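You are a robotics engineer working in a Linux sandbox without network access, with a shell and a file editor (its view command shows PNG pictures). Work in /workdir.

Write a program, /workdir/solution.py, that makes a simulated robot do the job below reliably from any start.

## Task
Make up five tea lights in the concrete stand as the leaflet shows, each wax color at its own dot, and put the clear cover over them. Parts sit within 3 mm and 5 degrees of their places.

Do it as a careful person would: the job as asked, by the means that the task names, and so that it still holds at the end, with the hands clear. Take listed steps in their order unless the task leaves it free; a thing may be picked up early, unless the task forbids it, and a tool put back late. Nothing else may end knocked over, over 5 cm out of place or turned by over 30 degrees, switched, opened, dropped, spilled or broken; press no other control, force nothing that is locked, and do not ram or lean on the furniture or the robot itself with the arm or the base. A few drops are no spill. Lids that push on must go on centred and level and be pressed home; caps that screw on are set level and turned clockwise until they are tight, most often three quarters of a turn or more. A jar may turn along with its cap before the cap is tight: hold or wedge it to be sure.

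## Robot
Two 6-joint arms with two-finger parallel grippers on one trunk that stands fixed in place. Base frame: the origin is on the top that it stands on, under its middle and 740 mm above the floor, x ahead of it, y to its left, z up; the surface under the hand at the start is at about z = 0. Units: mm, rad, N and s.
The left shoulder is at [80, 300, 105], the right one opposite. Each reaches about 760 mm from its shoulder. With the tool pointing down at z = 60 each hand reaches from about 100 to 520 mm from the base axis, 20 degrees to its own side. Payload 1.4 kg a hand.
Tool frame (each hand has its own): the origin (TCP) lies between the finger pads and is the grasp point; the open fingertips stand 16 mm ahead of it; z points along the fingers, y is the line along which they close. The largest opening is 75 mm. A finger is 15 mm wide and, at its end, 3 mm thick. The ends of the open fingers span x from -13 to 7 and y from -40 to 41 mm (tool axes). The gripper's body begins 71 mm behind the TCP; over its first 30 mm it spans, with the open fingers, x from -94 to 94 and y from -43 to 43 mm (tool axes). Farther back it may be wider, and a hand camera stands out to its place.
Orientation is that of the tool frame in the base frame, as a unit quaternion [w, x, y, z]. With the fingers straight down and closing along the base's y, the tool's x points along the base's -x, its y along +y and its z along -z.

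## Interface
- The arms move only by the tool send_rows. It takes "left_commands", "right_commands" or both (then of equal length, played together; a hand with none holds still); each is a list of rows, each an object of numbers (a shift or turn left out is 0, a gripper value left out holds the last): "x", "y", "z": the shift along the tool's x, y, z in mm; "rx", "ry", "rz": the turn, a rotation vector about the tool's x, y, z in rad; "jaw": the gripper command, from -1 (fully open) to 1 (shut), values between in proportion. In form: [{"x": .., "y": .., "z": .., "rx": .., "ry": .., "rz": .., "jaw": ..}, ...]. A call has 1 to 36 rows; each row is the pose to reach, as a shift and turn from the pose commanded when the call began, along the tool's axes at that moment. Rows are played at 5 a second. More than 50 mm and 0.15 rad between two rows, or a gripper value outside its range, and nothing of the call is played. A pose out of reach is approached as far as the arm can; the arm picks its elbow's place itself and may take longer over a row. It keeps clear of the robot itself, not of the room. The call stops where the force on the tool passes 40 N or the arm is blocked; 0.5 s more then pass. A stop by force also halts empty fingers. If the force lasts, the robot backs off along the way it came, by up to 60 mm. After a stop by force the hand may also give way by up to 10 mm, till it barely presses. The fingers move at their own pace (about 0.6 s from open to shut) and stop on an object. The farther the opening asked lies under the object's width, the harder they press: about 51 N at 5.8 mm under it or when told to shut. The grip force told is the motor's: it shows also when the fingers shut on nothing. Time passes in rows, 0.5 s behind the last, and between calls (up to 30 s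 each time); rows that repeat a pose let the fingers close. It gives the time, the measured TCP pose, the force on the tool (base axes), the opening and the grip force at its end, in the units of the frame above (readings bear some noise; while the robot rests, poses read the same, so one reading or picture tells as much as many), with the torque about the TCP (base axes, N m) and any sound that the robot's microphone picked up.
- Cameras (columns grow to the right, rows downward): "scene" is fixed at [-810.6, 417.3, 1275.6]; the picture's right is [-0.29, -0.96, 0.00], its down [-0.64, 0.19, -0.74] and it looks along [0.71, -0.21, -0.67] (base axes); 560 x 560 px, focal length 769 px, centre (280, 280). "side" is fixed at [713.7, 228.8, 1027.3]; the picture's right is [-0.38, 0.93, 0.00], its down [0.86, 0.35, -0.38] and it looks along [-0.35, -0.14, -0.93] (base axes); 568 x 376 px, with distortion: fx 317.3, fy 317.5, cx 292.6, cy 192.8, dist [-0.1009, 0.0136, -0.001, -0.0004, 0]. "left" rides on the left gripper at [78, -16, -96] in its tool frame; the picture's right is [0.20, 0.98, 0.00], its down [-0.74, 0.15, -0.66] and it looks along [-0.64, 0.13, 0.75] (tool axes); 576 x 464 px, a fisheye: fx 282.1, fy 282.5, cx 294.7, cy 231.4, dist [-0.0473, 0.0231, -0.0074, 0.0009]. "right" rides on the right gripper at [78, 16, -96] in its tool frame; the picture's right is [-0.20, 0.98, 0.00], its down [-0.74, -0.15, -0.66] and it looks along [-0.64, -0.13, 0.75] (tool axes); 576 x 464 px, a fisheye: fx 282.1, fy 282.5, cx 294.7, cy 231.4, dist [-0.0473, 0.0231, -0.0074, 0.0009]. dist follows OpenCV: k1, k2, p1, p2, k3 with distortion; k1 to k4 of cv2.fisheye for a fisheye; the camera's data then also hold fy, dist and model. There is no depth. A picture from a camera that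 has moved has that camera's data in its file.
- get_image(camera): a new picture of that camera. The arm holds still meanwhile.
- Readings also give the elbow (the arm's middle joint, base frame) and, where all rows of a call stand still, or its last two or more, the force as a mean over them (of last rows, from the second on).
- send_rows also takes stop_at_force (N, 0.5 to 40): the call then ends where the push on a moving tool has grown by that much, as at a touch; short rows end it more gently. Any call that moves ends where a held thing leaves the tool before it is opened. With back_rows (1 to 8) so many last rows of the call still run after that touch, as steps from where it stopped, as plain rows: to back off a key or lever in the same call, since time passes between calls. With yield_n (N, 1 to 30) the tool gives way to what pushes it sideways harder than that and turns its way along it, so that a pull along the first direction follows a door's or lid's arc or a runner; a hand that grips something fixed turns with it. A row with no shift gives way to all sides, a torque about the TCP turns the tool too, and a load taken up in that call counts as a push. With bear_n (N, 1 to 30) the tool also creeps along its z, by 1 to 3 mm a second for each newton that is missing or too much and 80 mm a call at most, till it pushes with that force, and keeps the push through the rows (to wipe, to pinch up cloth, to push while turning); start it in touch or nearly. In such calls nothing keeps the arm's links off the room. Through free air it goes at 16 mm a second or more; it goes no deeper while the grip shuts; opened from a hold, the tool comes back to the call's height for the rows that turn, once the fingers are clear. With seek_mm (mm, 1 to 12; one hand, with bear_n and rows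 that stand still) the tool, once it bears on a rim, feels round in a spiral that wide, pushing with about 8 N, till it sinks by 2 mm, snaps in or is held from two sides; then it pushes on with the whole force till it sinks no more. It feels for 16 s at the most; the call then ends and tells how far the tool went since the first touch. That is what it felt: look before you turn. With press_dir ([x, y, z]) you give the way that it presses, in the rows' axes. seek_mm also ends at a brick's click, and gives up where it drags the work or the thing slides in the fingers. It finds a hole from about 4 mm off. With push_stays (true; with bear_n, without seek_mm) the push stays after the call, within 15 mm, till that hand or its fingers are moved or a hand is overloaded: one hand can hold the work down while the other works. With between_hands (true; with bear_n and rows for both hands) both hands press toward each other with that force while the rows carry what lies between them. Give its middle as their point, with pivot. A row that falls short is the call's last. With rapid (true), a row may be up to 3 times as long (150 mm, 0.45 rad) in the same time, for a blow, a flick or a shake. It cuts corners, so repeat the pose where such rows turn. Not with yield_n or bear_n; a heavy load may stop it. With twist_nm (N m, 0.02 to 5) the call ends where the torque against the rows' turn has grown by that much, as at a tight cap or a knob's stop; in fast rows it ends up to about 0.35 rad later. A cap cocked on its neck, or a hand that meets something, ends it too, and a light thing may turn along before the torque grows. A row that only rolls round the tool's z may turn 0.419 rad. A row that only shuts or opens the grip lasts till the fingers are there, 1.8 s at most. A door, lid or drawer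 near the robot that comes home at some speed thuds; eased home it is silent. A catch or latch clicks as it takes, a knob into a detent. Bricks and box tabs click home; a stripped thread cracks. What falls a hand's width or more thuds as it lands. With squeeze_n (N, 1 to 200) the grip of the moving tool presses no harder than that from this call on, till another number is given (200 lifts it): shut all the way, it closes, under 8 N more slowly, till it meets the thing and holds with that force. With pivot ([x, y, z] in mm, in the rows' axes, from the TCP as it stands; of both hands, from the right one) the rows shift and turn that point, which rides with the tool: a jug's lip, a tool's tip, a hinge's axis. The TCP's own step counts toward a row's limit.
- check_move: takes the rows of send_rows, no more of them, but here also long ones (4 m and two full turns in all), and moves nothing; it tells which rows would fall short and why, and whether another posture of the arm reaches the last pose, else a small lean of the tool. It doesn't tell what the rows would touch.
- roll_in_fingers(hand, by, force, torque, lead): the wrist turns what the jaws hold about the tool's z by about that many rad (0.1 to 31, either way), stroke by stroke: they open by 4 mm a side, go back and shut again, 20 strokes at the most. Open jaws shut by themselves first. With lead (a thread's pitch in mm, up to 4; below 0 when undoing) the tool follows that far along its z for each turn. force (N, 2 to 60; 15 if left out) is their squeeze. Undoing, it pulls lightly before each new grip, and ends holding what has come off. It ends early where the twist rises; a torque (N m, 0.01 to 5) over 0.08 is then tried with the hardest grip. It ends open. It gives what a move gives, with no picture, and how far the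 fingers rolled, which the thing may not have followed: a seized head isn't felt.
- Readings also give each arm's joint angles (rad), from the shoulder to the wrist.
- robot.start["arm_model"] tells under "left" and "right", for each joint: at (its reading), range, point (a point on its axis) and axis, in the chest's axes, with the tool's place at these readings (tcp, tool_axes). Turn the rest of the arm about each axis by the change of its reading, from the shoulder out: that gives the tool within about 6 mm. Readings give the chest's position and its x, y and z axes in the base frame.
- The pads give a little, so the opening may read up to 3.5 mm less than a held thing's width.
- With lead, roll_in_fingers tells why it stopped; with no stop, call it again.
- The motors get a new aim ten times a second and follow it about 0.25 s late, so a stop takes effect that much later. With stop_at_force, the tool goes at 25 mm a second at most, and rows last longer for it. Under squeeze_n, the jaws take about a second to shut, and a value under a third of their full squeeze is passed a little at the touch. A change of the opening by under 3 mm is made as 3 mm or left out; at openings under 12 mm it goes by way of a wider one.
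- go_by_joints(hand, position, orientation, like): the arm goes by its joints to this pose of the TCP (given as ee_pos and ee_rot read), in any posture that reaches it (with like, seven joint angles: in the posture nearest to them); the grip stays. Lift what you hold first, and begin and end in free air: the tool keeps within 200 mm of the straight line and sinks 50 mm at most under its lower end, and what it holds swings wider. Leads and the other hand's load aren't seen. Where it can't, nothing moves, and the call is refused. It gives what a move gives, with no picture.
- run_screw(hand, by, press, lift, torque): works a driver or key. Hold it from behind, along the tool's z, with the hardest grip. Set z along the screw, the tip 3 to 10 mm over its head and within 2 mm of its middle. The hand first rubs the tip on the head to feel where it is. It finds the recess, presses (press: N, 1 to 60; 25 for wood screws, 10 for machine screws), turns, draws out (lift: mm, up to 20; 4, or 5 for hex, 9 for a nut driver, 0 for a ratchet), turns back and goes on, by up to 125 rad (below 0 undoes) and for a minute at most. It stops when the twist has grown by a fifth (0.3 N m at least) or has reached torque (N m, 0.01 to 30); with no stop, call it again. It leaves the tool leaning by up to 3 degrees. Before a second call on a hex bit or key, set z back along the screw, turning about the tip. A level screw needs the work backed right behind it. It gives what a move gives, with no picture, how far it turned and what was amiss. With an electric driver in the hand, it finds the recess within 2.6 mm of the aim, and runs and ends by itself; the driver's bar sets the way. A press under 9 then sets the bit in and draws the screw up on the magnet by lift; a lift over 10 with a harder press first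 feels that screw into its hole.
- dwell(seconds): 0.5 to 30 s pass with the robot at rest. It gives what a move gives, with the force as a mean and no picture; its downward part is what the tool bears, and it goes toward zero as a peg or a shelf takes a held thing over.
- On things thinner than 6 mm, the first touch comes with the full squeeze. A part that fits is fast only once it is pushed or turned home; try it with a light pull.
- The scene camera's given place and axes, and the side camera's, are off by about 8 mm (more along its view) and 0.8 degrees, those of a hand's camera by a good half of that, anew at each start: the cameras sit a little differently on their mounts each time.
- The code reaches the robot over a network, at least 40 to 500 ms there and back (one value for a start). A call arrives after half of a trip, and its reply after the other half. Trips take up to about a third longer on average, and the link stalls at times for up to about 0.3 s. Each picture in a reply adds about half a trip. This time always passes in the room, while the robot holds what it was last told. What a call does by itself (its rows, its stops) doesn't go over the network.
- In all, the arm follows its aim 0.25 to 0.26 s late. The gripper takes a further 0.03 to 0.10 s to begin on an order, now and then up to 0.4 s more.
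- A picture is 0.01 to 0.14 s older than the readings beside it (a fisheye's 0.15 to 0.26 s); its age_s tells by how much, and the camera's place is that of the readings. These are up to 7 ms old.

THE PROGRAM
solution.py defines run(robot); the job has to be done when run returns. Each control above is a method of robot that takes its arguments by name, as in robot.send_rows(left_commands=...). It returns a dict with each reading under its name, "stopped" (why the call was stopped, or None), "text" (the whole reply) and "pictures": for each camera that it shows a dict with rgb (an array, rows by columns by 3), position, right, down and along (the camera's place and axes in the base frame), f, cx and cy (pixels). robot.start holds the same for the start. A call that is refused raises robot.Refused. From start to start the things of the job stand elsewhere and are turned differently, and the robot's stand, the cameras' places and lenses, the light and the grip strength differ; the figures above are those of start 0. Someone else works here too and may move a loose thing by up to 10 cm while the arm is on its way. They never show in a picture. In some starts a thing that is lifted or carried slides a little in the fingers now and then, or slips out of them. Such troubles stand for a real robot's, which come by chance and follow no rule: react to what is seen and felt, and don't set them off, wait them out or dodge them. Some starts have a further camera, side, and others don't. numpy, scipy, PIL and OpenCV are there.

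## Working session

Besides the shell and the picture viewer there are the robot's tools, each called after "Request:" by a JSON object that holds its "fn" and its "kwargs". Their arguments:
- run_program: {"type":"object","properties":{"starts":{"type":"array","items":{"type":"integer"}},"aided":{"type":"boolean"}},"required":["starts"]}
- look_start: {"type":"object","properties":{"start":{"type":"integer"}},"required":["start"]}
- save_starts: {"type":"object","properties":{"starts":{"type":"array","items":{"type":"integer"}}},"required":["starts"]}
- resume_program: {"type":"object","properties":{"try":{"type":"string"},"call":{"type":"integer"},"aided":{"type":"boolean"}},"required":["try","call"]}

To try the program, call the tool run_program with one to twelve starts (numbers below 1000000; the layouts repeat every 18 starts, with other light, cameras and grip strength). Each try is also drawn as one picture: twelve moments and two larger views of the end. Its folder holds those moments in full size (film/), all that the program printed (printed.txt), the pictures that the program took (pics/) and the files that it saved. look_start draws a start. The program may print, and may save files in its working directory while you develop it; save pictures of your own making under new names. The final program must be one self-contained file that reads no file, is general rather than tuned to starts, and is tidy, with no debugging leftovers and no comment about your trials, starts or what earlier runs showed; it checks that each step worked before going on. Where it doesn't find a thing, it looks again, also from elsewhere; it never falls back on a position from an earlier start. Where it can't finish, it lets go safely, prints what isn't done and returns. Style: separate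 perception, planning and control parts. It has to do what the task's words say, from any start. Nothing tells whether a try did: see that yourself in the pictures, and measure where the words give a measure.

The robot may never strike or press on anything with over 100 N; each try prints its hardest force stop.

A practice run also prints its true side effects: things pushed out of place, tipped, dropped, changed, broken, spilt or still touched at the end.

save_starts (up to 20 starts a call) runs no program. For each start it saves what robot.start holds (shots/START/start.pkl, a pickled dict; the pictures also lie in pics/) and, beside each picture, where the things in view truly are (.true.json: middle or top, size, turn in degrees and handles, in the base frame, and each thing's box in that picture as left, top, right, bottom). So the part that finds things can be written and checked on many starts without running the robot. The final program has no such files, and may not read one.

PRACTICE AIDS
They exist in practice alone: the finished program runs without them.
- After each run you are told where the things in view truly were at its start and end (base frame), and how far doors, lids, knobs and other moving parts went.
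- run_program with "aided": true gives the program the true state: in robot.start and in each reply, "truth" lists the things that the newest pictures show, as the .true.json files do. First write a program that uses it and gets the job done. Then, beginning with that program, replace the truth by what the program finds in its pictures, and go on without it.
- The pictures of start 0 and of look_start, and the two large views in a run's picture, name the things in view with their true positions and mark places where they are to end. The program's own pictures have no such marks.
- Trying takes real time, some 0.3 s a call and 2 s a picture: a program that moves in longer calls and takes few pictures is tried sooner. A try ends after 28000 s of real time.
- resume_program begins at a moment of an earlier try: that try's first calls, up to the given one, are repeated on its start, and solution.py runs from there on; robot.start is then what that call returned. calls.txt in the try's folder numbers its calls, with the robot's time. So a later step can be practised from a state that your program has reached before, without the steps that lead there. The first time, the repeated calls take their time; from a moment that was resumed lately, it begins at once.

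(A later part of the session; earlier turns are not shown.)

View /workdir/runs/021_start90/film.png

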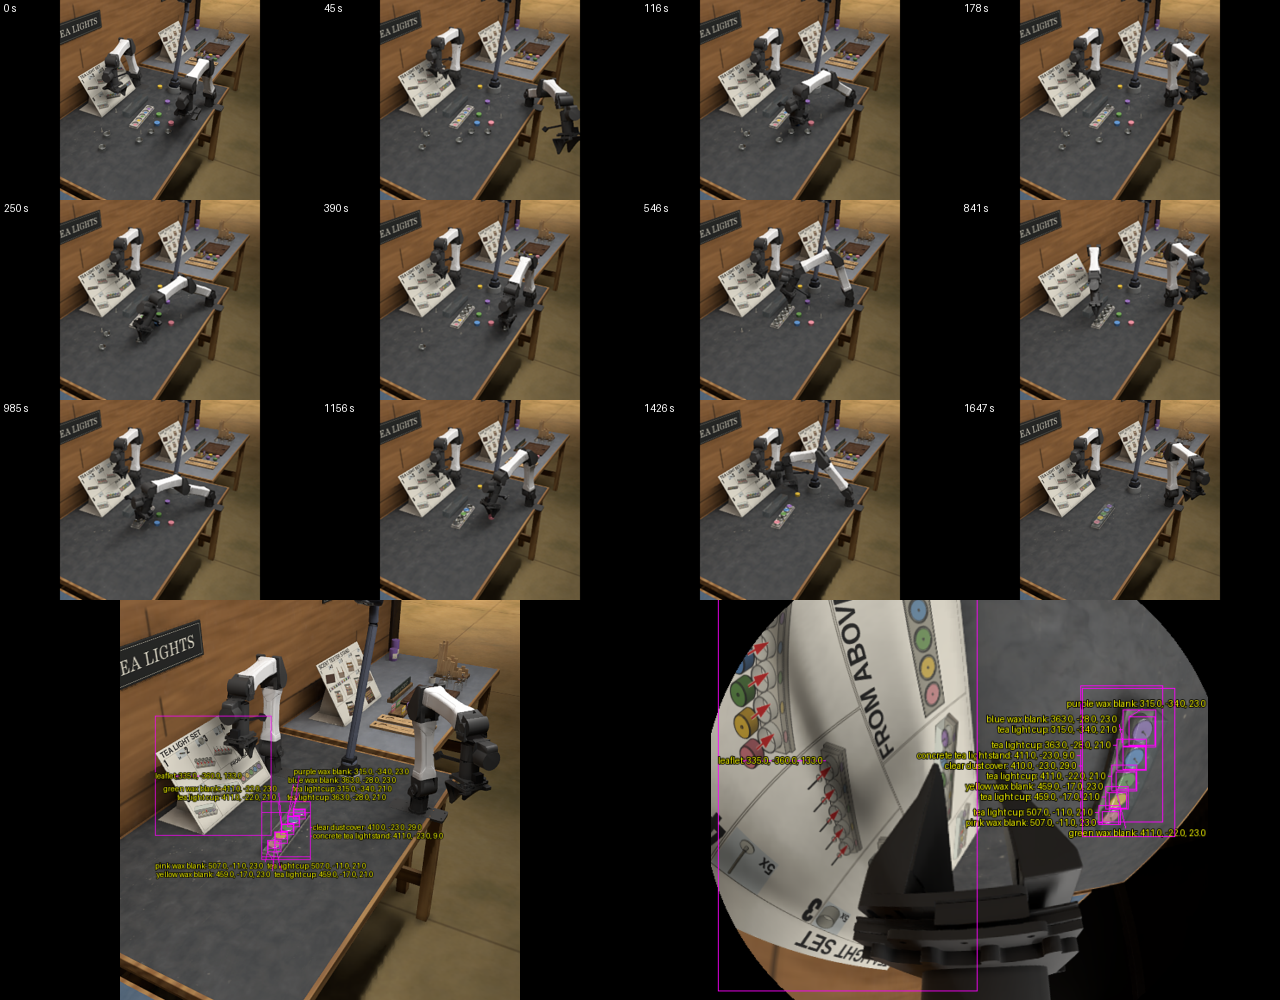

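```bash
cd /workdir; wc -l src/*.py; cat src/s1_geometry.py src/s2_pictures.py src/s3_find.py
```

```text
   320 src/s1_geometry.py
   161 src/s2_pictures.py
   210 src/s3_edges.py
   147 src/s3_find.py
   188 src/s4_estimate.py
   361 src/s5_scene.py
    41 src/s5_sight.py
   164 src/s6_planning.py
   213 src/s6_transfers.py
   126 src/s7_control.py
   282 src/s8_hand.py
   137 src/s9_job.py
  2350 total
"""Make up five tea lights in the concrete stand and put the clear cover over them.

The parts go in as the leaflet shows: cups, wicks, wax blanks, cover. The file has five parts:
geometry, perception, planning, control and the job. Units are mm, rad, N and s. Places are in
the base frame, with the table top at z = 0.
"""
import itertools
from collections import Counter
from contextlib import suppress
from dataclasses import dataclass, field
from functools import cache, cached_property

import cv2
import numpy as np
from scipy.ndimage import gaussian_filter1d
from scipy.optimize import linear_sum_assignment
from scipy.spatial.transform import Rotation

# ======================================================================================
# Geometry: sizes, frames, arm kinematics and cameras
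# ======================================================================================

HANDS = ("left", "right")
UP = np.array([0.0, 0.0, 1.0])

RADIUS = {"cup": 20.0, "wick": 7.0, "wax": 17.5}
HEIGHT = {"cup": 22.0, "wick": 31.0, "wax": 20.0, "stand": 18.0, "cover": 42.0}
OUTLINE = np.array([126.0, 29.0])  # half length and width of the stand's foot and of the cover
BLOCK = np.array([123.3, 26.4])  # the same of the raised block that the cover goes over
LEDGE = 8.0  # height of the ledge that the cover rests on
FLOOR = 10.0  # height of the pockets' floors
SEAT_HEIGHT = {"cup": FLOOR, "wick": 12.0, "wax": 13.0, "cover": LEDGE}  # where each part's foot comes to rest
POCKETS = 48.0 * np.arange(-2, 3)
POCKET_RADIUS = 20.8
DOT_RADIUS = 10.5
LEAFLET_WIDTH = 420.0
LEAFLET = np.array([[0.0, -96.5, 0.0], [0.0, 55.0, 265.0], [0.0, 96.5, 0.0]])  # side view: foot, top, rear
POLE = np.array([[0.0, 0.0, 60.0], [-150.0, 0.0, 520.0], [-110.0, 0.0, 640.0]])  # the mast between the arms
HUES = {"pink": 346.0, "yellow": 46.0, "green": 108.0, "blue": 211.0, "purple": 271.0}

ARM_BASE = {"left": np.array([60.0, 300.0, 0.0]), "right": np.array([60.0, -300.0, 0.0])}
UPPER_ARM = 264.0
FOREARM = np.array([-60.0, 0.0, 245.0])
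WRIST = 74.0
WRIST_TO_TCP = np.array([44.0, 0.0, 166.3])
JOINT_RANGE = np.array([[-2.3, 2.3], [-1.45, 2.0], [0.27, 2.95], [-1.5, 1.5], [-1.4, 1.4], [-2.0, 2.0]])
FULL_OPENING = 75.0
FINGERTIP = 16.0
# A finger's outline in the tool frame, y counted outward from its pad: back edge, tip, front edge.
FINGER = np.array([[-71.8, 3.5, -56.8], [-7.5, -0.2, 14.7], [3.4, 0.3, 16.2], [4.9, 2.6, 16.7],
                   [5.0, 7.5, -11.2], [4.5, 23.9, -49.2], [0.6, 27.4, -57.7]])


def turn(axis, angle):
    """Rotation about coordinate axis 0, 1 or 2; the angle may be an array."""
    angle = np.asarray(angle, float)
    rot = np.zeros(angle.shape + (3, 3))
    i, j = (axis + 1) % 3, (axis + 2) % 3
    rot[..., axis, axis] = 1.0
    rot[..., i, i] = rot[..., j, j] = np.cos(angle)
    rot[..., j, i] = np.sin(angle)
    rot[..., i, j] = -rot[..., j, i]
    return rot


def from_rotvec(vector):
    return cv2.Rodrigues(np.asarray(vector, float))[0]


def to_rotvec(rot):
    return Rotation.from_matrix(rot).as_rotvec()


def norm(vectors):
    return np.linalg.norm(vectors, axis=-1)


def unit(vectors):
    return vectors / (norm(vectors)[..., None] + 1e-12)


def wrap(angle, period=2 * np.pi):
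    return (angle + period / 2) % period - period / 2


def heading(angle):
    return np.stack([np.cos(angle), np.sin(angle), np.zeros(np.shape(angle))], -1)


def at_height(point, z):
    return np.array([point[0], point[1], z], float)


def bearing(hand, point):
    """Direction and distance of a point from an arm's base."""
    x, y = np.asarray(point)[:2] - ARM_BASE[hand][:2]
    return np.arctan2(y, x), np.hypot(x, y)


class Pose:
    """A frame: origin p and axes R. `a @ b` chains frames, `a(points)` maps points out of one."""

    def __init__(self, p=(0.0, 0.0, 0.0), R=None):
        self.p = np.array(p, float)
        self.R = np.eye(3) if R is None else R

    def __call__(self, points):
        return np.asarray(points, float) @ self.R.T + self.p

    def __matmul__(self, other):
        return Pose(self(other.p), self.R @ other.R)

    def local(self, points):
        return (np.asarray(points, float) - self.p) @ self.R

    def inverse(self):
        return Pose(-self.p @ self.R, self.R.T)

    def shifted(self, shift):
        return Pose(self.p + shift, self.R)

    def nudged(self, step):
        """Shifted by step[:3] and turned about its origin by step[3:]."""
        return Pose(self.p + step[:3], from_rotvec(step[3:]) @ self.R)

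    def __getitem__(self, index):
        return Pose(self.p[index], self.R[index])

    def step_to(self, other):
        return np.r_[other.p - self.p, to_rotvec(other.R @ self.R.T)]

    @property
    def yaw(self):
        return np.arctan2(self.R[1, 0], self.R[0, 0])


def batch(poses):
    return Pose([pose.p for pose in poses], np.array([pose.R for pose in poses]))


def on_table(x, y, yaw=0.0):
    return Pose((x, y, 0.0), turn(2, yaw))


def tool_axes(yaw, pitch=0.0):
    """Fingers down, closing level and across `yaw`, their tips leaning by `pitch` toward `yaw`."""
    return turn(2, yaw) @ turn(1, np.pi - pitch)


def facing(tool):
    """The `yaw` of tool_axes that a tool pose has."""
    return np.arctan2(-tool.R[0, 1], tool.R[1, 1])


def link_frames(hand, q):
    """Origins and axes at shoulder, elbow, wrist pitch joint, wrist centre and TCP.

    The joints are base, shoulder, elbow, wrist pitch, wrist yaw and roll; q may be a batch.
    """
    q = np.asarray(q, float)
    column = turn(2, q[..., 0])
    upper = column @ turn(1, q[..., 1])
    fore = upper @ turn(1, q[..., 2])
    wrist = fore @ turn(1, q[..., 3])
    tool = wrist @ turn(0, q[..., 4]) @ turn(2, q[..., 5])
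    shoulder = ARM_BASE[hand] + column @ [20.0, 0.0, 105.0]
    elbow = shoulder + UPPER_ARM * upper[..., 2]
    pitch_joint = elbow + fore @ FOREARM
    centre = pitch_joint + WRIST * wrist[..., 2]
    tcp = centre + tool @ WRIST_TO_TCP
    return (shoulder, elbow, pitch_joint, centre, tcp), (upper, fore, wrist, wrist, tool)


def forward(hand, q):
    origins, axes = link_frames(hand, q)
    return Pose(origins[-1], axes[-1])


def inverse(hand, pose):
    """Joint angles for a TCP pose or a batch of them, elbow up. Out of reach, the elbow comes out straight."""
    x, y, z = np.moveaxis(pose.p - pose.R @ WRIST_TO_TCP - ARM_BASE[hand], -1, 0)
    base = np.arctan2(y, x)
    axes = turn(2, -base) @ pose.R
    side = -np.arcsin(np.clip(axes[..., 1, 2], -1.0, 1.0))
    slope = np.arctan2(axes[..., 0, 2], axes[..., 2, 2]) % (2 * np.pi)
    rest = turn(0, -side) @ turn(1, -slope) @ axes
    out = np.hypot(x, y) - 20.0 - WRIST * np.sin(slope)
    rise = z - 105.0 - WRIST * np.cos(slope)
    fore = norm(FOREARM)
    bend = np.arccos(np.clip((out**2 + rise**2 - UPPER_ARM**2 - fore**2) / (2 * UPPER_ARM * fore), -1.0, 1.0))
    shoulder = np.arctan2(out, rise) - np.arctan2(fore * np.sin(bend), UPPER_ARM + fore * np.cos(bend))
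    elbow = bend + np.arctan2(-FOREARM[0], FOREARM[2])
    roll = np.arctan2(rest[..., 1, 0], rest[..., 0, 0])
    return np.stack([base, shoulder, elbow, slope - shoulder - elbow, side, roll], -1)


def joint_margin(q):
    return np.minimum(q - JOINT_RANGE[:, 0], JOINT_RANGE[:, 1] - q).min(-1)


def gravity_torques(hand, q):
    """Rough weight torques (N m) on shoulder, elbow, wrist pitch and wrist yaw."""
    (shoulder, elbow, pitch_joint, centre, _), (upper, _, wrist, _, tool) = link_frames(hand, q)
    masses = [(1.5, (shoulder + elbow) / 2), (1.0, (elbow + pitch_joint) / 2), (0.9, centre),
              (0.6, centre + 70.0 * tool[..., 2])]
    joints = [(shoulder, upper[..., 1]), (elbow, upper[..., 1]), (pitch_joint, upper[..., 1]), (centre, wrist[..., 0])]
    torques = []
    for first, (origin, axis) in enumerate(joints):
        lever = sum(mass * (place - origin) for mass, place in masses[first:])
        torques.append(9.81e-3 * (lever[..., 0] * axis[..., 1] - lever[..., 1] * axis[..., 0]))
    return np.stack(torques, -1)


def arm_spheres(hand, q):
    """Centres and radii of spheres that cover the arm from the shoulder to the gripper's neck."""
    (shoulder, elbow, pitch_joint, centre, _), (_, fore, wrist, _, tool) = link_frames(hand, q)
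    knuckle = elbow + FOREARM[0] * fore[..., 0]
    spheres = [(shoulder + t * (elbow - shoulder), 38.0) for t in np.linspace(0.2, 1.0, 5)]
    spheres += [(knuckle + t * (pitch_joint - knuckle), 42.0) for t in np.linspace(0.0, 1.0, 6)]
    spheres += [(centre - 58.0 * wrist[..., 0], 42.0), (centre, 40.0), (centre + 45.0 * tool[..., 2], 38.0)]
    return np.stack([place for place, _ in spheres], -2), np.array([radius for _, radius in spheres])


def gripper_spheres(hand, opening):
    """Centres (tool frame) and radii of spheres that cover fingers, gripper body and camera."""
    finger = [(3, 1.5, 14, 2), (-6, 1.5, 14, 2), (2, 2.5, 6, 3), (-12, 2.5, 6, 3), (1, 4, -4, 4), (-10, 4, -4, 4),
              (-20, 4, -4, 4), (-2, 7, -17, 7), (-15, 7, -17, 7), (-29, 7, -17, 7), (-6, 11, -35, 11),
              (-25, 10, -36, 10), (-46, 9, -36, 9), (-8, 15, -56, 15), (-35, 14, -56, 14), (-62, 14, -57, 13),
              (-82, 14, -58, 13)]
    spheres = [(x, sign * (y + opening / 2), z, r) for sign in (-1, 1) for x, y, z, r in finger]
    spheres += [(x, y, -78, 22) for x in (-76, -44, -12) for y in (-26, 26)] + [(-82, 0, -98, 22)]
    side = -16.0 if hand == "left" else 16.0
    spheres += [(84, side, -103, 19), (55, 0.8 * side, -110, 10), (25, 0.6 * side, -116, 10)]
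    spheres = np.array(spheres, float)
    return spheres[:, :3], spheres[:, 3]


def column_spheres(hand):
    return ARM_BASE[hand] + np.outer([30.0, 70.0, 105.0], UP), np.array([40.0, 40.0, 48.0])


def robot_spheres(hand, q, column=True):
    """Centres and radii of spheres that cover a whole arm with its open hand, and its column."""
    centres, radii = gripper_spheres(hand, FULL_OPENING)
    parts = [arm_spheres(hand, q), (forward(hand, q)(centres), radii)] + [column_spheres(hand)] * column
    return tuple(np.concatenate(some) for some in zip(*parts))


def mast_spheres():
    centres = np.vstack([np.linspace(POLE[0], POLE[1], 16), np.linspace(POLE[1], POLE[2], 5), 20.0 * UP])
    return centres, np.r_[np.full(len(centres) - 1, 40.0), 56.0]


def leaflet_distance(local):
    """Distance of points, given in the leaflet's frame, from the wedge that it fills."""
    foot, top, rear = LEAFLET
    front, back = (unit(np.cross([1.0, 0.0, 0.0], b - a)) for a, b in ((foot, top), (top, rear)))
    section = np.max([(local - foot) @ front, (local - rear) @ back, local[..., 2] - top[2], foot[1] - local[..., 1]], 0)
    return box_distance(np.stack([np.abs(local[..., 0]) - LEAFLET_WIDTH / 2, section], -1))


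def box_distance(excess):
    """Signed distance from a box, given by how far a point lies beyond each pair of its faces."""
    return norm(np.maximum(excess, 0.0)) + np.minimum(excess.max(-1), 0.0)


class Camera:
    """A pinhole, radially distorted or fisheye camera at a pose."""

    def __init__(self, picture, pose=None):
        if pose is None:
            left, _, right = np.linalg.svd(np.array([picture["right"], picture["down"], picture["along"]], float).T)
            pose = Pose(picture["position"], left @ right)
        self.pose = pose
        self.focal = np.array([picture["f"], picture.get("fy", picture["f"])], float)
        self.centre = np.array([picture["cx"], picture["cy"]], float)
        self.fisheye = picture.get("model") == "fisheye"
        self.dist = np.array(picture.get("dist", np.zeros(5)), float)
        if self.fisheye:
            self.focal, self.centre = self.focal + 0.45, self.centre + [0.85, 0.55]  # for where edges show in pixels

    def at(self, pose):
        moved = object.__new__(Camera)
        moved.__dict__.update(self.__dict__, pose=pose)
        return moved

    def _stretch(self, square):
        k = self.dist
        return 1 + square * (k[0] + square * (k[1] + square * (k[2] + square * k[3])))

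    def pixels(self, local):
        """Pixels of points given in the camera's own frame."""
        x, y, z = local[..., 0], local[..., 1], local[..., 2]
        if self.fisheye:
            off = np.hypot(x, y) + 1e-9
            angle = np.minimum(np.arctan2(off, z), 1.8)
            scale = angle * self._stretch(angle**2) / off
            return np.stack([x * scale, y * scale], -1) * self.focal + self.centre
        z = np.maximum(z, 1e-3)
        x, y, k = x / z, y / z, self.dist
        square = np.minimum(x * x + y * y, 2.0)
        scale = 1 + square * (k[0] + square * (k[1] + square * k[4]))
        return np.stack([x * scale + 2 * k[2] * x * y + k[3] * (square + 2 * x * x),
                         y * scale + 2 * k[3] * x * y + k[2] * (square + 2 * y * y)], -1) * self.focal + self.centre

    def project(self, points):
        return self.pixels(self.pose.local(points))

    def rays(self, pixels):
        """Unit directions of the fisheye camera's pixels."""
        flat = (np.asarray(pixels, float) - self.centre) / self.focal
        bent = norm(flat) + 1e-9
        angle = bent
        for _ in range(6):
            angle = bent / self._stretch(angle**2)
        return np.concatenate([flat * (np.sin(angle) / bent)[..., None], np.cos(angle)[..., None]], -1) @ self.pose.R.T

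    def on_plane(self, pixels, z):
        rays = self.rays(pixels)
        return self.pose.p + rays * ((z - self.pose.p[2]) / np.minimum(rays[..., 2], -1e-3))[..., None]
from s1_geometry import *  # dev
# ======================================================================================
# Perception, part 1: pictures
# ======================================================================================

FISHEYE_RADIUS = 301.0


def polyline(corners, step, closed=False):
    """Points about `step` apart along a line through the corners."""
    corners = np.asarray(corners, float)
    ends = np.roll(corners, -1, 0) if closed else corners[1:]
    return np.vstack([np.linspace(a, b, int(norm(b - a) / step) + 2)[:-1] for a, b in zip(corners, ends)])


def grid(*axes):
    return np.stack(np.meshgrid(*axes, indexing="ij"), -1)


class View:
    """A picture, its camera and a mask of the pixels that aren't known to be hidden."""

    def __init__(self, picture, camera):
        self.raw = picture["rgb"]
        self.camera = camera
        self.clear = np.zeros(self.raw.shape[:2], np.uint8)
        self.clear[2:-2, 2:-2] = 1
        if camera.fisheye:
            rows, columns = np.indices(self.clear.shape)
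            self.clear[np.hypot(columns - camera.centre[0], rows - camera.centre[1]) > FISHEYE_RADIUS] = 0

    def through(self, pose):
        """The same view, with the camera's pose given in another frame."""
        view = object.__new__(View)
        view.__dict__.update(self.__dict__, layers=self.layers, camera=self.camera.at(pose))
        return view

    def hide_polygon(self, points, margin):
        corners = np.clip(self.camera.project(points), -3000, 3000).round().astype(np.int32)
        cv2.fillPoly(self.clear, [corners], 0)
        cv2.polylines(self.clear, [corners], True, 0, 2 * margin)

    def hide_hull(self, points, margin):
        self.hide_polygon(points[cv2.convexHull(self.camera.project(points).astype(np.float32), returnPoints=False).ravel()], margin)

    def hide_spheres(self, centres, radii):
        local = self.camera.pose.local(centres)
        for place, pixel, radius in zip(local, self.camera.pixels(local), radii):
            if place[2] > 20.0 and norm(place) > 1.5 * radius:
                size = 1.1 * self.camera.focal[0] * radius / (norm(place) if self.camera.fisheye else place[2])
                cv2.circle(self.clear, (int(pixel[0]), int(pixel[1])), int(size), 0, -1)

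    def hide_leaflet(self, pose, margin):
        foot, top, _ = LEAFLET + [0.0, -margin, 0.0]
        side = np.array([LEAFLET_WIDTH / 2 + margin, 0.0, 0.0])
        points = pose(polyline([foot - side, foot + side, top + side, top - side], 15.0, True))
        local = self.camera.pose.local(points)
        if (local[:, 2] > -0.2 * norm(local)).sum() > 2:
            self.hide_polygon(points[local[:, 2] > -0.2 * norm(local)], 2)

    def hide_gripper(self, tool, opening, margin=3):
        """Masks the fingers and body of the hand that carries the camera."""
        for side in (-1, 1):
            finger = (FINGER + [0.0, opening / 2, 0.0]) * [1, side, 1]
            foot = [[0.0, side * (opening / 2 + 27.0), -75.0], [0.0, side * (opening / 2 - 2.0), -75.0]]
            self.hide_polygon(tool(polyline(np.vstack([finger, foot]), 15.0, True)), margin)
        body = [[-90, -52, -54], [-90, 52, -54], [8, 70, -58], [20, 90, -110], [30, 0, -190], [20, -90, -110], [8, -70, -58]]
        self.hide_polygon(tool(polyline(body, 15.0, True)), margin)

    def colours(self, pixels, image=None):
        pixels = np.asarray(pixels, np.float32)
        image = self.rgb if image is None else image
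        flat = pixels.reshape(-1, 2)
        width = 1024
        padded = np.zeros(((len(flat) // width + 1) * width, 2), np.float32)
        padded[:len(flat)] = flat
        padded = padded.reshape(-1, width, 2)
        found = cv2.remap(image, padded, None, cv2.INTER_LINEAR).reshape((-1,) + image.shape[2:])
        return found[:len(flat)].reshape(pixels.shape[:-1] + image.shape[2:])

    def shows(self, points):
        """Which points lie ahead of the camera and in clear parts of the picture."""
        local = self.camera.pose.local(points)
        return (self.colours(self.camera.pixels(local), self.clear) > 0) & (local[..., 2] > 1.0)

    def shed(self):
        """Frees the memory of the derived images."""
        for name in ("rgb", "balanced", "layers", "slopes"):
            self.__dict__.pop(name, None)

    @cached_property
    def rgb(self):
        return self.raw.astype(np.float32)

    @cached_property
    def well_clear(self):
        return cv2.erode(self.clear, np.ones((35, 35), np.uint8))

    @cached_property
    def table_colour(self):
        points = grid(np.arange(0.0, 750.0, 12.0), np.arange(-350.0, 560.0, 12.0), [0.0]).reshape(-1, 3)
        colours = self.colours(self.camera.project(points[self.shows(points)]))
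        grey = colours[(np.ptp(colours, axis=1) < 0.25 * colours.max(1)) & (colours.min(1) > 25.0)]
        return np.median(grey, 0) if len(grey) > 20 else np.full(3, 70.0)

    @cached_property
    def balanced(self):
        """The picture with the grey table made neutral."""
        return self.rgb * (self.table_colour.mean() / self.table_colour).astype(np.float32)

    @cached_property
    def layers(self):
        """Brightness and colourfulness."""
        return np.dstack([self.balanced.mean(2), np.ptp(self.balanced, axis=2)])

    @cached_property
    def slopes(self):
        """Gradients of the layers, flattened so that faint edges count nearly like strong ones."""
        rows, columns = np.gradient(cv2.GaussianBlur(self.layers, (0, 0), 1.1), axis=(0, 1))
        faint = 0.4 + 0.015 * cv2.GaussianBlur(self.layers[..., 0], (0, 0), 3.0)[..., None]
        size = (np.hypot(rows, columns) + faint) / np.maximum(self.clear[..., None], 1e-6)
        return np.dstack([columns / size, rows / size])[..., [0, 2, 1, 3]].astype(np.float32)


def find_leaflet(views, robot_points, guess=None):
    """Pose of the leaning leaflet, an obstacle: where its face best covers the paper in the views."""
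    foot, top, _ = LEAFLET
    across, up = grid(np.linspace(-0.6, 0.6, 24), np.linspace(-0.13, 1.13, 19)).reshape(-1, 2).T
    sheet = foot + up[:, None] * (top - foot) + across[:, None] * [LEAFLET_WIDTH, 0.0, 0.0]
    weights = np.where((np.abs(across) < 0.5) & (np.abs(up - 0.5) < 0.5), 1.0, -0.5)
    facing = unit(np.cross([1.0, 0.0, 0.0], top - foot))
    papers = []
    for view in views:
        relative = view.rgb / view.table_colour
        paper = (relative.min(2) > 1.45) & (np.ptp(relative, axis=2) < 0.3 * relative.max(2))
        paper = cv2.morphologyEx(paper.astype(np.uint8), cv2.MORPH_CLOSE, np.ones((7, 7), np.uint8))
        papers.append(cv2.GaussianBlur((paper - 0.55).astype(np.float32) * view.clear, (0, 0), 2.0))

    def scores(places, every=1):
        axes, origins = turn(2, places[:, 2]), places[:, None] * [1, 1, 0]
        points = sheet[::every] @ axes.transpose(0, 2, 1) + origins
        total = -50.0 * (leaflet_distance((robot_points - origins) @ axes).min(1) < 0.0)
        for view, paper in zip(views, papers):
            local = view.camera.pose.local(points)
            slant = (unit(view.camera.pose.p - points) * (axes @ facing)[:, None]).sum(-1)
            seen = view.colours(view.camera.pixels(local), paper) * (local[..., 2] > 1.0)
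            total += (seen * np.sqrt(np.clip(slant, 0.0, 1.0))) @ weights[::every] * every
        return total

    if guess is None:
        places = grid(np.arange(150.0, 900.0, 30.0), np.arange(-690.0, 700.0, 30.0), np.arange(0.0, 6.2, 0.2)).reshape(-1, 3)
        faces_work = (heading(places[:, 2] - np.pi / 2)[:, :2] * unit([300.0, 100.0] - places[:, :2])).sum(1) > 0.4
        places = places[faces_work]
        best = places[np.argsort(np.concatenate([scores(some, 5) for some in np.array_split(places, 20)]))[-12:]]
    else:
        best = np.array([[guess.p[0], guess.p[1], guess.yaw]])
    for step in (16.0, 16.0, 8.0, 8.0, 4.0, 4.0, 2.0):
        nearby = best[:, None] + grid(*[[-1, 0, 1]] * 3).reshape(-1, 3) * [step, step, step / 200.0]
        found = scores(nearby.reshape(-1, 3)).reshape(len(best), -1)
        best = nearby[np.arange(len(best)), found.argmax(1)]
    return on_table(*best[found.max(1).argmax()])
from s3_edges import *  # dev
# ======================================================================================
# Perception, part 3: where in a picture there may be parts
# ======================================================================================


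def hue_of(colours):
    """Hue in degrees and saturation."""
    hsv = cv2.cvtColor(np.asarray(colours, np.float32).reshape(-1, 1, 3), cv2.COLOR_RGB2HSV).reshape(np.shape(colours))
    return hsv[..., 0], hsv[..., 1]


def colour_votes(view, centre, radius):
    """How much a level ring looks like each wax colour, and whether it plainly has one of them.

    Shade shifts the hues, so it counts little.
    """
    points = circle(centre, radius, BRIGHT, 16).points
    points = points[view.shows(points)]
    if len(points) < 4:
        return np.zeros(len(HUES)), False
    colours = view.colours(view.camera.project(points), view.balanced)
    hue, saturation = hue_of(colours)
    likeness = (saturation[:, None] > 0.17) * np.exp(-(wrap(hue[:, None] - list(HUES.values()), 360.0) / 25.0) ** 2)
    light = np.minimum(colours.max(-1) / (2.0 * view.table_colour.mean()), 1.0)
    return light**2 @ likeness / 16, (likeness > 0.45).mean(0).max() > 0.7


def is_grey(view, points, darkest):
    """Which points look like the table."""
    colours = view.colours(view.camera.project(points), view.balanced) / view.table_colour.mean()
    return (np.ptp(colours, axis=-1) < 0.25 * colours.max(-1)) & (colours.min(-1) > darkest) & (colours.max(-1) < 1.7)


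def shows_well(view, camera, points):
    """Where small things would be found, by a camera that has the view's clear parts."""
    local = camera.pose.local(points)
    near = (norm(local) < 370.0) & (camera.pose.p[2] > 0.48 * norm(local)) & (local[..., 2] > 0.0)
    return near & (view.colours(camera.pixels(local), view.well_clear) > 0)


def overhead(view, height, step, centre=None, half=330.0):
    """A level grid of points, their pixels, and which of them the view shows from well above."""
    eye = view.camera.pose.p
    centre = eye if centre is None else centre
    points = grid(*(np.arange(-half, half, step, dtype=np.float32) + np.float32(middle) for middle in centre[:2]), [height])[:, :, 0]
    local = view.camera.pose.local(points)
    pixels = view.camera.pixels(local)
    steep = eye[2] - height > 0.36 * norm(local)
    return points, pixels, steep & (local[..., 2] > 1.0) & (view.colours(pixels, view.clear) > 0)


def peaks(scores, least, apart):
    return (scores > least) & (scores >= cv2.dilate(scores, np.ones((apart, apart), np.uint8)))


def ring_places(view, kind):
    """Places, the likeliest first, where a cup's shiny rim or a wick's bright disc may be.

    Slopes are complex numbers here; squaring them makes rising and falling edges count alike.
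    """
    step, height, power, width = (1.6, HEIGHT["cup"], 2, 2.0) if kind == "cup" else (1.1, 0.6, 1, 1.1)
    points, pixels, shown = overhead(view, height, step, half=260 * step)
    brightness = cv2.GaussianBlur(view.colours(pixels, view.layers)[..., 0], (0, 0), 0.75)
    slopes = np.dstack(np.gradient(brightness)) @ np.array([1.0, 1.0j], np.complex64)
    slopes = (-slopes * shown / (np.abs(slopes) + 0.4 + 0.02 * brightness)) ** power
    offsets = grid(*[np.arange(-16, 17) * step] * 2) @ [1.0, 1.0j]
    ring = np.exp(-((np.abs(offsets) - RADIUS[kind] - 0.3) / width) ** 2)
    ring = ring / ring.sum() * np.exp(1.0j * power * np.angle(offsets))
    scores = cv2.filter2D(slopes.real, -1, ring.real) + cv2.filter2D(slopes.imag, -1, ring.imag)
    best = peaks(scores, 0.34 if kind == "cup" else 0.3, 11)
    return points[best][np.argsort(-scores[best])] * [1, 1, 0]


def wax_places(view):
    """Places of coloured patches that are about as large as a wax blank."""
    hue, saturation = hue_of(cv2.GaussianBlur(view.balanced, (0, 0), 1.0))
    places = []
    for value in HUES.values():
        mask = (np.abs(wrap(hue - value, 360.0)) < 18.0) & (saturation > 0.2) & (view.layers[..., 1] > 14.0) & (view.clear > 0)
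        _, _, stats, centres = cv2.connectedComponentsWithStats(mask.astype(np.uint8))
        for area, centre in zip(stats[1:, cv2.CC_STAT_AREA], centres[1:]):
            place = view.camera.on_plane(centre, HEIGHT["wax"] / 2)
            distance = norm(place - view.camera.pose.p)
            if distance < 480.0 and 14.0 < np.sqrt(area / np.pi) * distance / view.camera.focal[0] < 26.0:
                places.append(at_height(place, 0.0))
    return places


def stem_contrast(view, pose):
    """How much a wick's stem stands out from what is beside it, or None where the view can't tell."""
    stem = pose(np.outer(np.arange(6.0, 29.0, 1.5), UP))
    pixels = view.camera.project(stem)
    off_disc = norm(view.camera.on_plane(pixels, pose.p[2]) - pose.p) > RADIUS["wick"] + 2.0
    chosen = off_disc & view.shows(stem)
    if chosen.sum() < 4:
        return None
    across = unit(pixels[-1] - pixels[0])[::-1] * [-1.0, 1.0]
    width = 1.5 + 2.0 * view.camera.focal[0] / norm(pose.p - view.camera.pose.p)
    offsets = np.arange(-2.0, 2.1, 0.5)[:, None] + [-width, 0.0, width]
    light = view.colours(pixels[chosen] + offsets[..., None, None] * across, view.layers)[..., 0]
    return np.median(light[:, 1] / np.maximum(light[:, 0], light[:, 2]), 1).max() - 1.0


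def best_slab(points, evidence, step):
    """Pose and score of the stand-sized rectangle that best stands out in a map of evidence."""
    size = evidence.shape[0]
    inner, outer = (tuple(int(2 * (half + rim) / step) // 2 * 2 + 1 for half in OUTLINE[::-1]) for rim in (-2.0, 14.0))
    best = (-np.inf, None)
    for yaw in np.arange(0.0, 180.0, 3.0):
        turned = cv2.getRotationMatrix2D((size / 2, size / 2), -yaw, 1.0)
        image = cv2.warpAffine(evidence.astype(np.float32), turned, (size, size))
        within, around = (cv2.boxFilter(image, -1, box, normalize=False, borderType=cv2.BORDER_CONSTANT) for box in (inner, outer))
        scores = within / np.prod(inner) - (around - within) / (np.prod(outer) - np.prod(inner))
        _, score, _, cell = cv2.minMaxLoc(scores)
        if score > best[0]:
            column, row = cv2.invertAffineTransform(turned) @ [*cell, 1.0]
            best = (score, on_table(*(points[0, 0, :2] + step * np.array([row, column])), np.radians(yaw)))
    return best[::-1]


def stand_place(view):
    """The likeliest pose of the pale stand in a view."""
    points, pixels, shown = overhead(view, HEIGHT["stand"] - 2.0, 3.0, half=420.0)
    pale = view.colours(pixels, view.balanced).max(-1) / view.table_colour.mean()
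    return best_slab(points, shown * np.clip((pale - 1.45) * 3.0, -1.0, 1.0), 3.0)


def cover_place(views, centre, half):
    """The likeliest pose of the cover, by the blue-green tint that it gives the table in several views.

    A place on its footprint has the tint behind it both at the height of its foot and at that of its top.
    """
    total = weight = 0.0
    for view in views:
        smooth, tints = cv2.GaussianBlur(view.raw.astype(np.float32), (0, 0), 1.5), []
        for height in (3.0, HEIGHT["cover"] - 3.0):
            points, pixels, shown = overhead(view, height, 3.0, centre, half)
            colours = view.colours(pixels, smooth) + 4.0
            tint, light = np.log(colours[..., 1:].mean(-1) / colours[..., 0]), colours.mean(-1) / view.table_colour.mean()
            shown &= (light > 0.5) & (light < 1.8) & (np.ptp(colours, axis=-1) < 0.25 * colours.max(-1))
            tints.append(np.where(shown, np.clip((tint - np.median(tint[shown] if shown.any() else 0.0)) / 0.04, -0.5, 1.0), np.inf))
        least = np.minimum(*tints)
        sure = np.where(np.isfinite(np.maximum(*tints)) | (least < 0.3), 1.0, 0.3 * np.isfinite(least))
        nearness = sure * (200.0 / norm(points - view.camera.pose.p)) ** 2
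        total, weight = total + nearness * np.minimum(least, 1.0), weight + nearness
    return best_slab(points, total / (weight + 0.1), 3.0) if views else (None, 0.0)
```

```bash
cd /workdir; cat src/s9_job.py
```

```text
from s8_hand import *  # dev
# ======================================================================================
# The job
# ======================================================================================

PATIENCE = 12  # setbacks that each stage of the job may have
RETAKES = 2  # how often a part that sits badly is taken out of the stand again


class Job:
    def __init__(self, robot):
        start = robot.start
        estimate = Estimate({hand: read_pose(start, hand) for hand in HANDS},
                            {hand: Camera(start["pictures"][hand]) for hand in HANDS})
        self.scene = Scene(start, estimate)
        self.hands = {hand: Hand(robot, hand, self.scene) for hand in HANDS}
        self.tries = Counter()
        self.unsure = set()  # kinds and pockets of the parts that were left in the stand but not seen to sit well

    def hand(self, name):
        """A hand to work with, with the other one out of its way."""
        self.hands[other(name)].park()
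        return self.hands[name]

    def survey(self, interest, count):
        """Looks over the cells of interest with the cameras of the hands."""
        shots = []
        for name, poses in viewpoints(self.scene, HANDS, interest * self.scene.table, count).items():
            for pose in poses:
                hand = self.hands[name]
                try:
                    self.hand(name).go(pose, None if hand.load else FULL_OPENING)
                except Setback:
                    continue
                shots.append(hand.shoot())
                if hand.load:
                    hand.load.hide(shots[-1].view)
        self.scene.survey(shots)

    def find(self, kinds):
        """Searches for what the map lacks of some kinds: where it was missed, then all over the table."""
        scene = self.scene
        for near, count in ((140.0, 4), (200.0, 6), (None, 22), (None, 12), (None, 12)):
            lacking = [kind for kind in kinds if scene.lacking(kind) > 0]
            missed = [thing for thing in scene.things if thing.kind in lacking and thing.misses >= GONE]
            if lacking and near is None:
                self.survey(0.4**scene.looks, count)
            elif missed:
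                self.survey(np.any([norm(CELLS - thing.place) < near for thing in missed], 0) * 1.0, count)

    def fetch(self, kind):
        """Picks up the next part of a kind. Returns the hand, and the spot where it has to change its hold."""
        scene = self.scene
        self.find(["stand", kind])
        stand = scene.one("stand")
        choices = [(thing, pocket) for thing in scene.of_kind(kind) if stand for pocket in scene.pockets_for(thing)]
        if not choices:
            raise Setback(f"the next {kind} or its place isn't found")
        thing, pocket = min(choices, key=lambda choice: (self.tries[choice[0]] // 2, norm(choice[0].place - stand.place)))
        self.tries[thing] += 1
        transfer = plan_cover(scene, thing) if kind == "cover" else plan_transfer(scene, thing, pocket)
        if transfer is None:
            self.survey((norm(CELLS - thing.place) < 80.0) * 1.0, 2)
            raise Setback(f"a {kind} is out of reach")
        hand = self.hand(transfer.hand)
        thing.tried.append((transfer.hand, transfer.hold))
        (hand.pick_cover if kind == "cover" else hand.pick)(thing, transfer.hold)
        return hand, transfer.spot

    def deliver(self, hand):
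        """Puts a hand's load in its place. It stays in the hand if it can't get there or doesn't sit well."""
        scene, kind = self.scene, hand.load.kind
        hand.load.attempts += 1
        self.find(["stand"])
        for pocket in scene.pockets_for(scene.carried) if scene.one("stand") else []:
            yaw = plan_put(scene, hand.name, hand.held.inverse(), pocket)
            if yaw is not None:
                self.hand(hand.name)
                hand.put_cover(yaw) if pocket == ON_TOP else hand.put_in(pocket, yaw)
                self.tries[kind, pocket] += 1
                self.unsure.add((kind, pocket))
                if hand.leave(pocket, self.tries[kind, pocket] <= RETAKES) or hand.load:
                    self.unsure.remove((kind, pocket))
                return

    def set_down(self, hand, spot=None):
        self.hand(hand.name).put_down(plan_set_down(self.scene, hand.name, hand.held.inverse(), spot))

    def advance(self, kind):
        """Moves one part of a kind on: into its place, or to where it can be taken better."""
        hand, spot = next((hand for hand in self.hands.values() if hand.load), None), None
        if hand is None:
            hand, spot = self.fetch(kind)
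        if spot is None and hand.load.attempts < 3:
            self.deliver(hand)
        if hand.load:
            self.set_down(hand, spot)

    def persist(self, step, done, patience):
        """Repeats a step till something is done, recovering from setbacks. Returns whether it got done."""
        setbacks, upset = 0, False
        for _ in range(4 * patience):
            try:
                for hand in self.hands.values() if upset else ():
                    hand.recover()
                upset = False
                if done() or setbacks > patience:
                    break
                step()
            except Setback as setback:
                print(f"Setback: {setback}.")
                setbacks, upset = setbacks + 1, True
        return done()

    def clear_hands(self):
        for hand in sorted(self.hands.values(), key=lambda hand: (not hand.load, hand.parked)):
            if hand.load:
                self.set_down(hand)
            hand.park()

    def run(self):
        scene = self.scene
        self.find(list(HEIGHT))
        for kind in (*LAYERS, "cover"):
            if not self.persist(lambda: self.advance(kind), lambda: not scene.pockets_without(kind), PATIENCE):
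                break
        if not self.persist(self.clear_hands, lambda: all(hand.parked and not hand.load for hand in self.hands.values()), 3):
            print("Not done: the hands aren't back at rest.")
        for kind in (*LAYERS, "cover"):
            if scene.pockets_without(kind):
                print(f"Not done: {len(scene.pockets_without(kind))} x {kind} isn't in place.")
        for kind, pocket in self.unsure:
            print(f"Not confirmed: the {kind} at place {pocket} of the stand.")


def run(robot):
    Job(robot).run()
```

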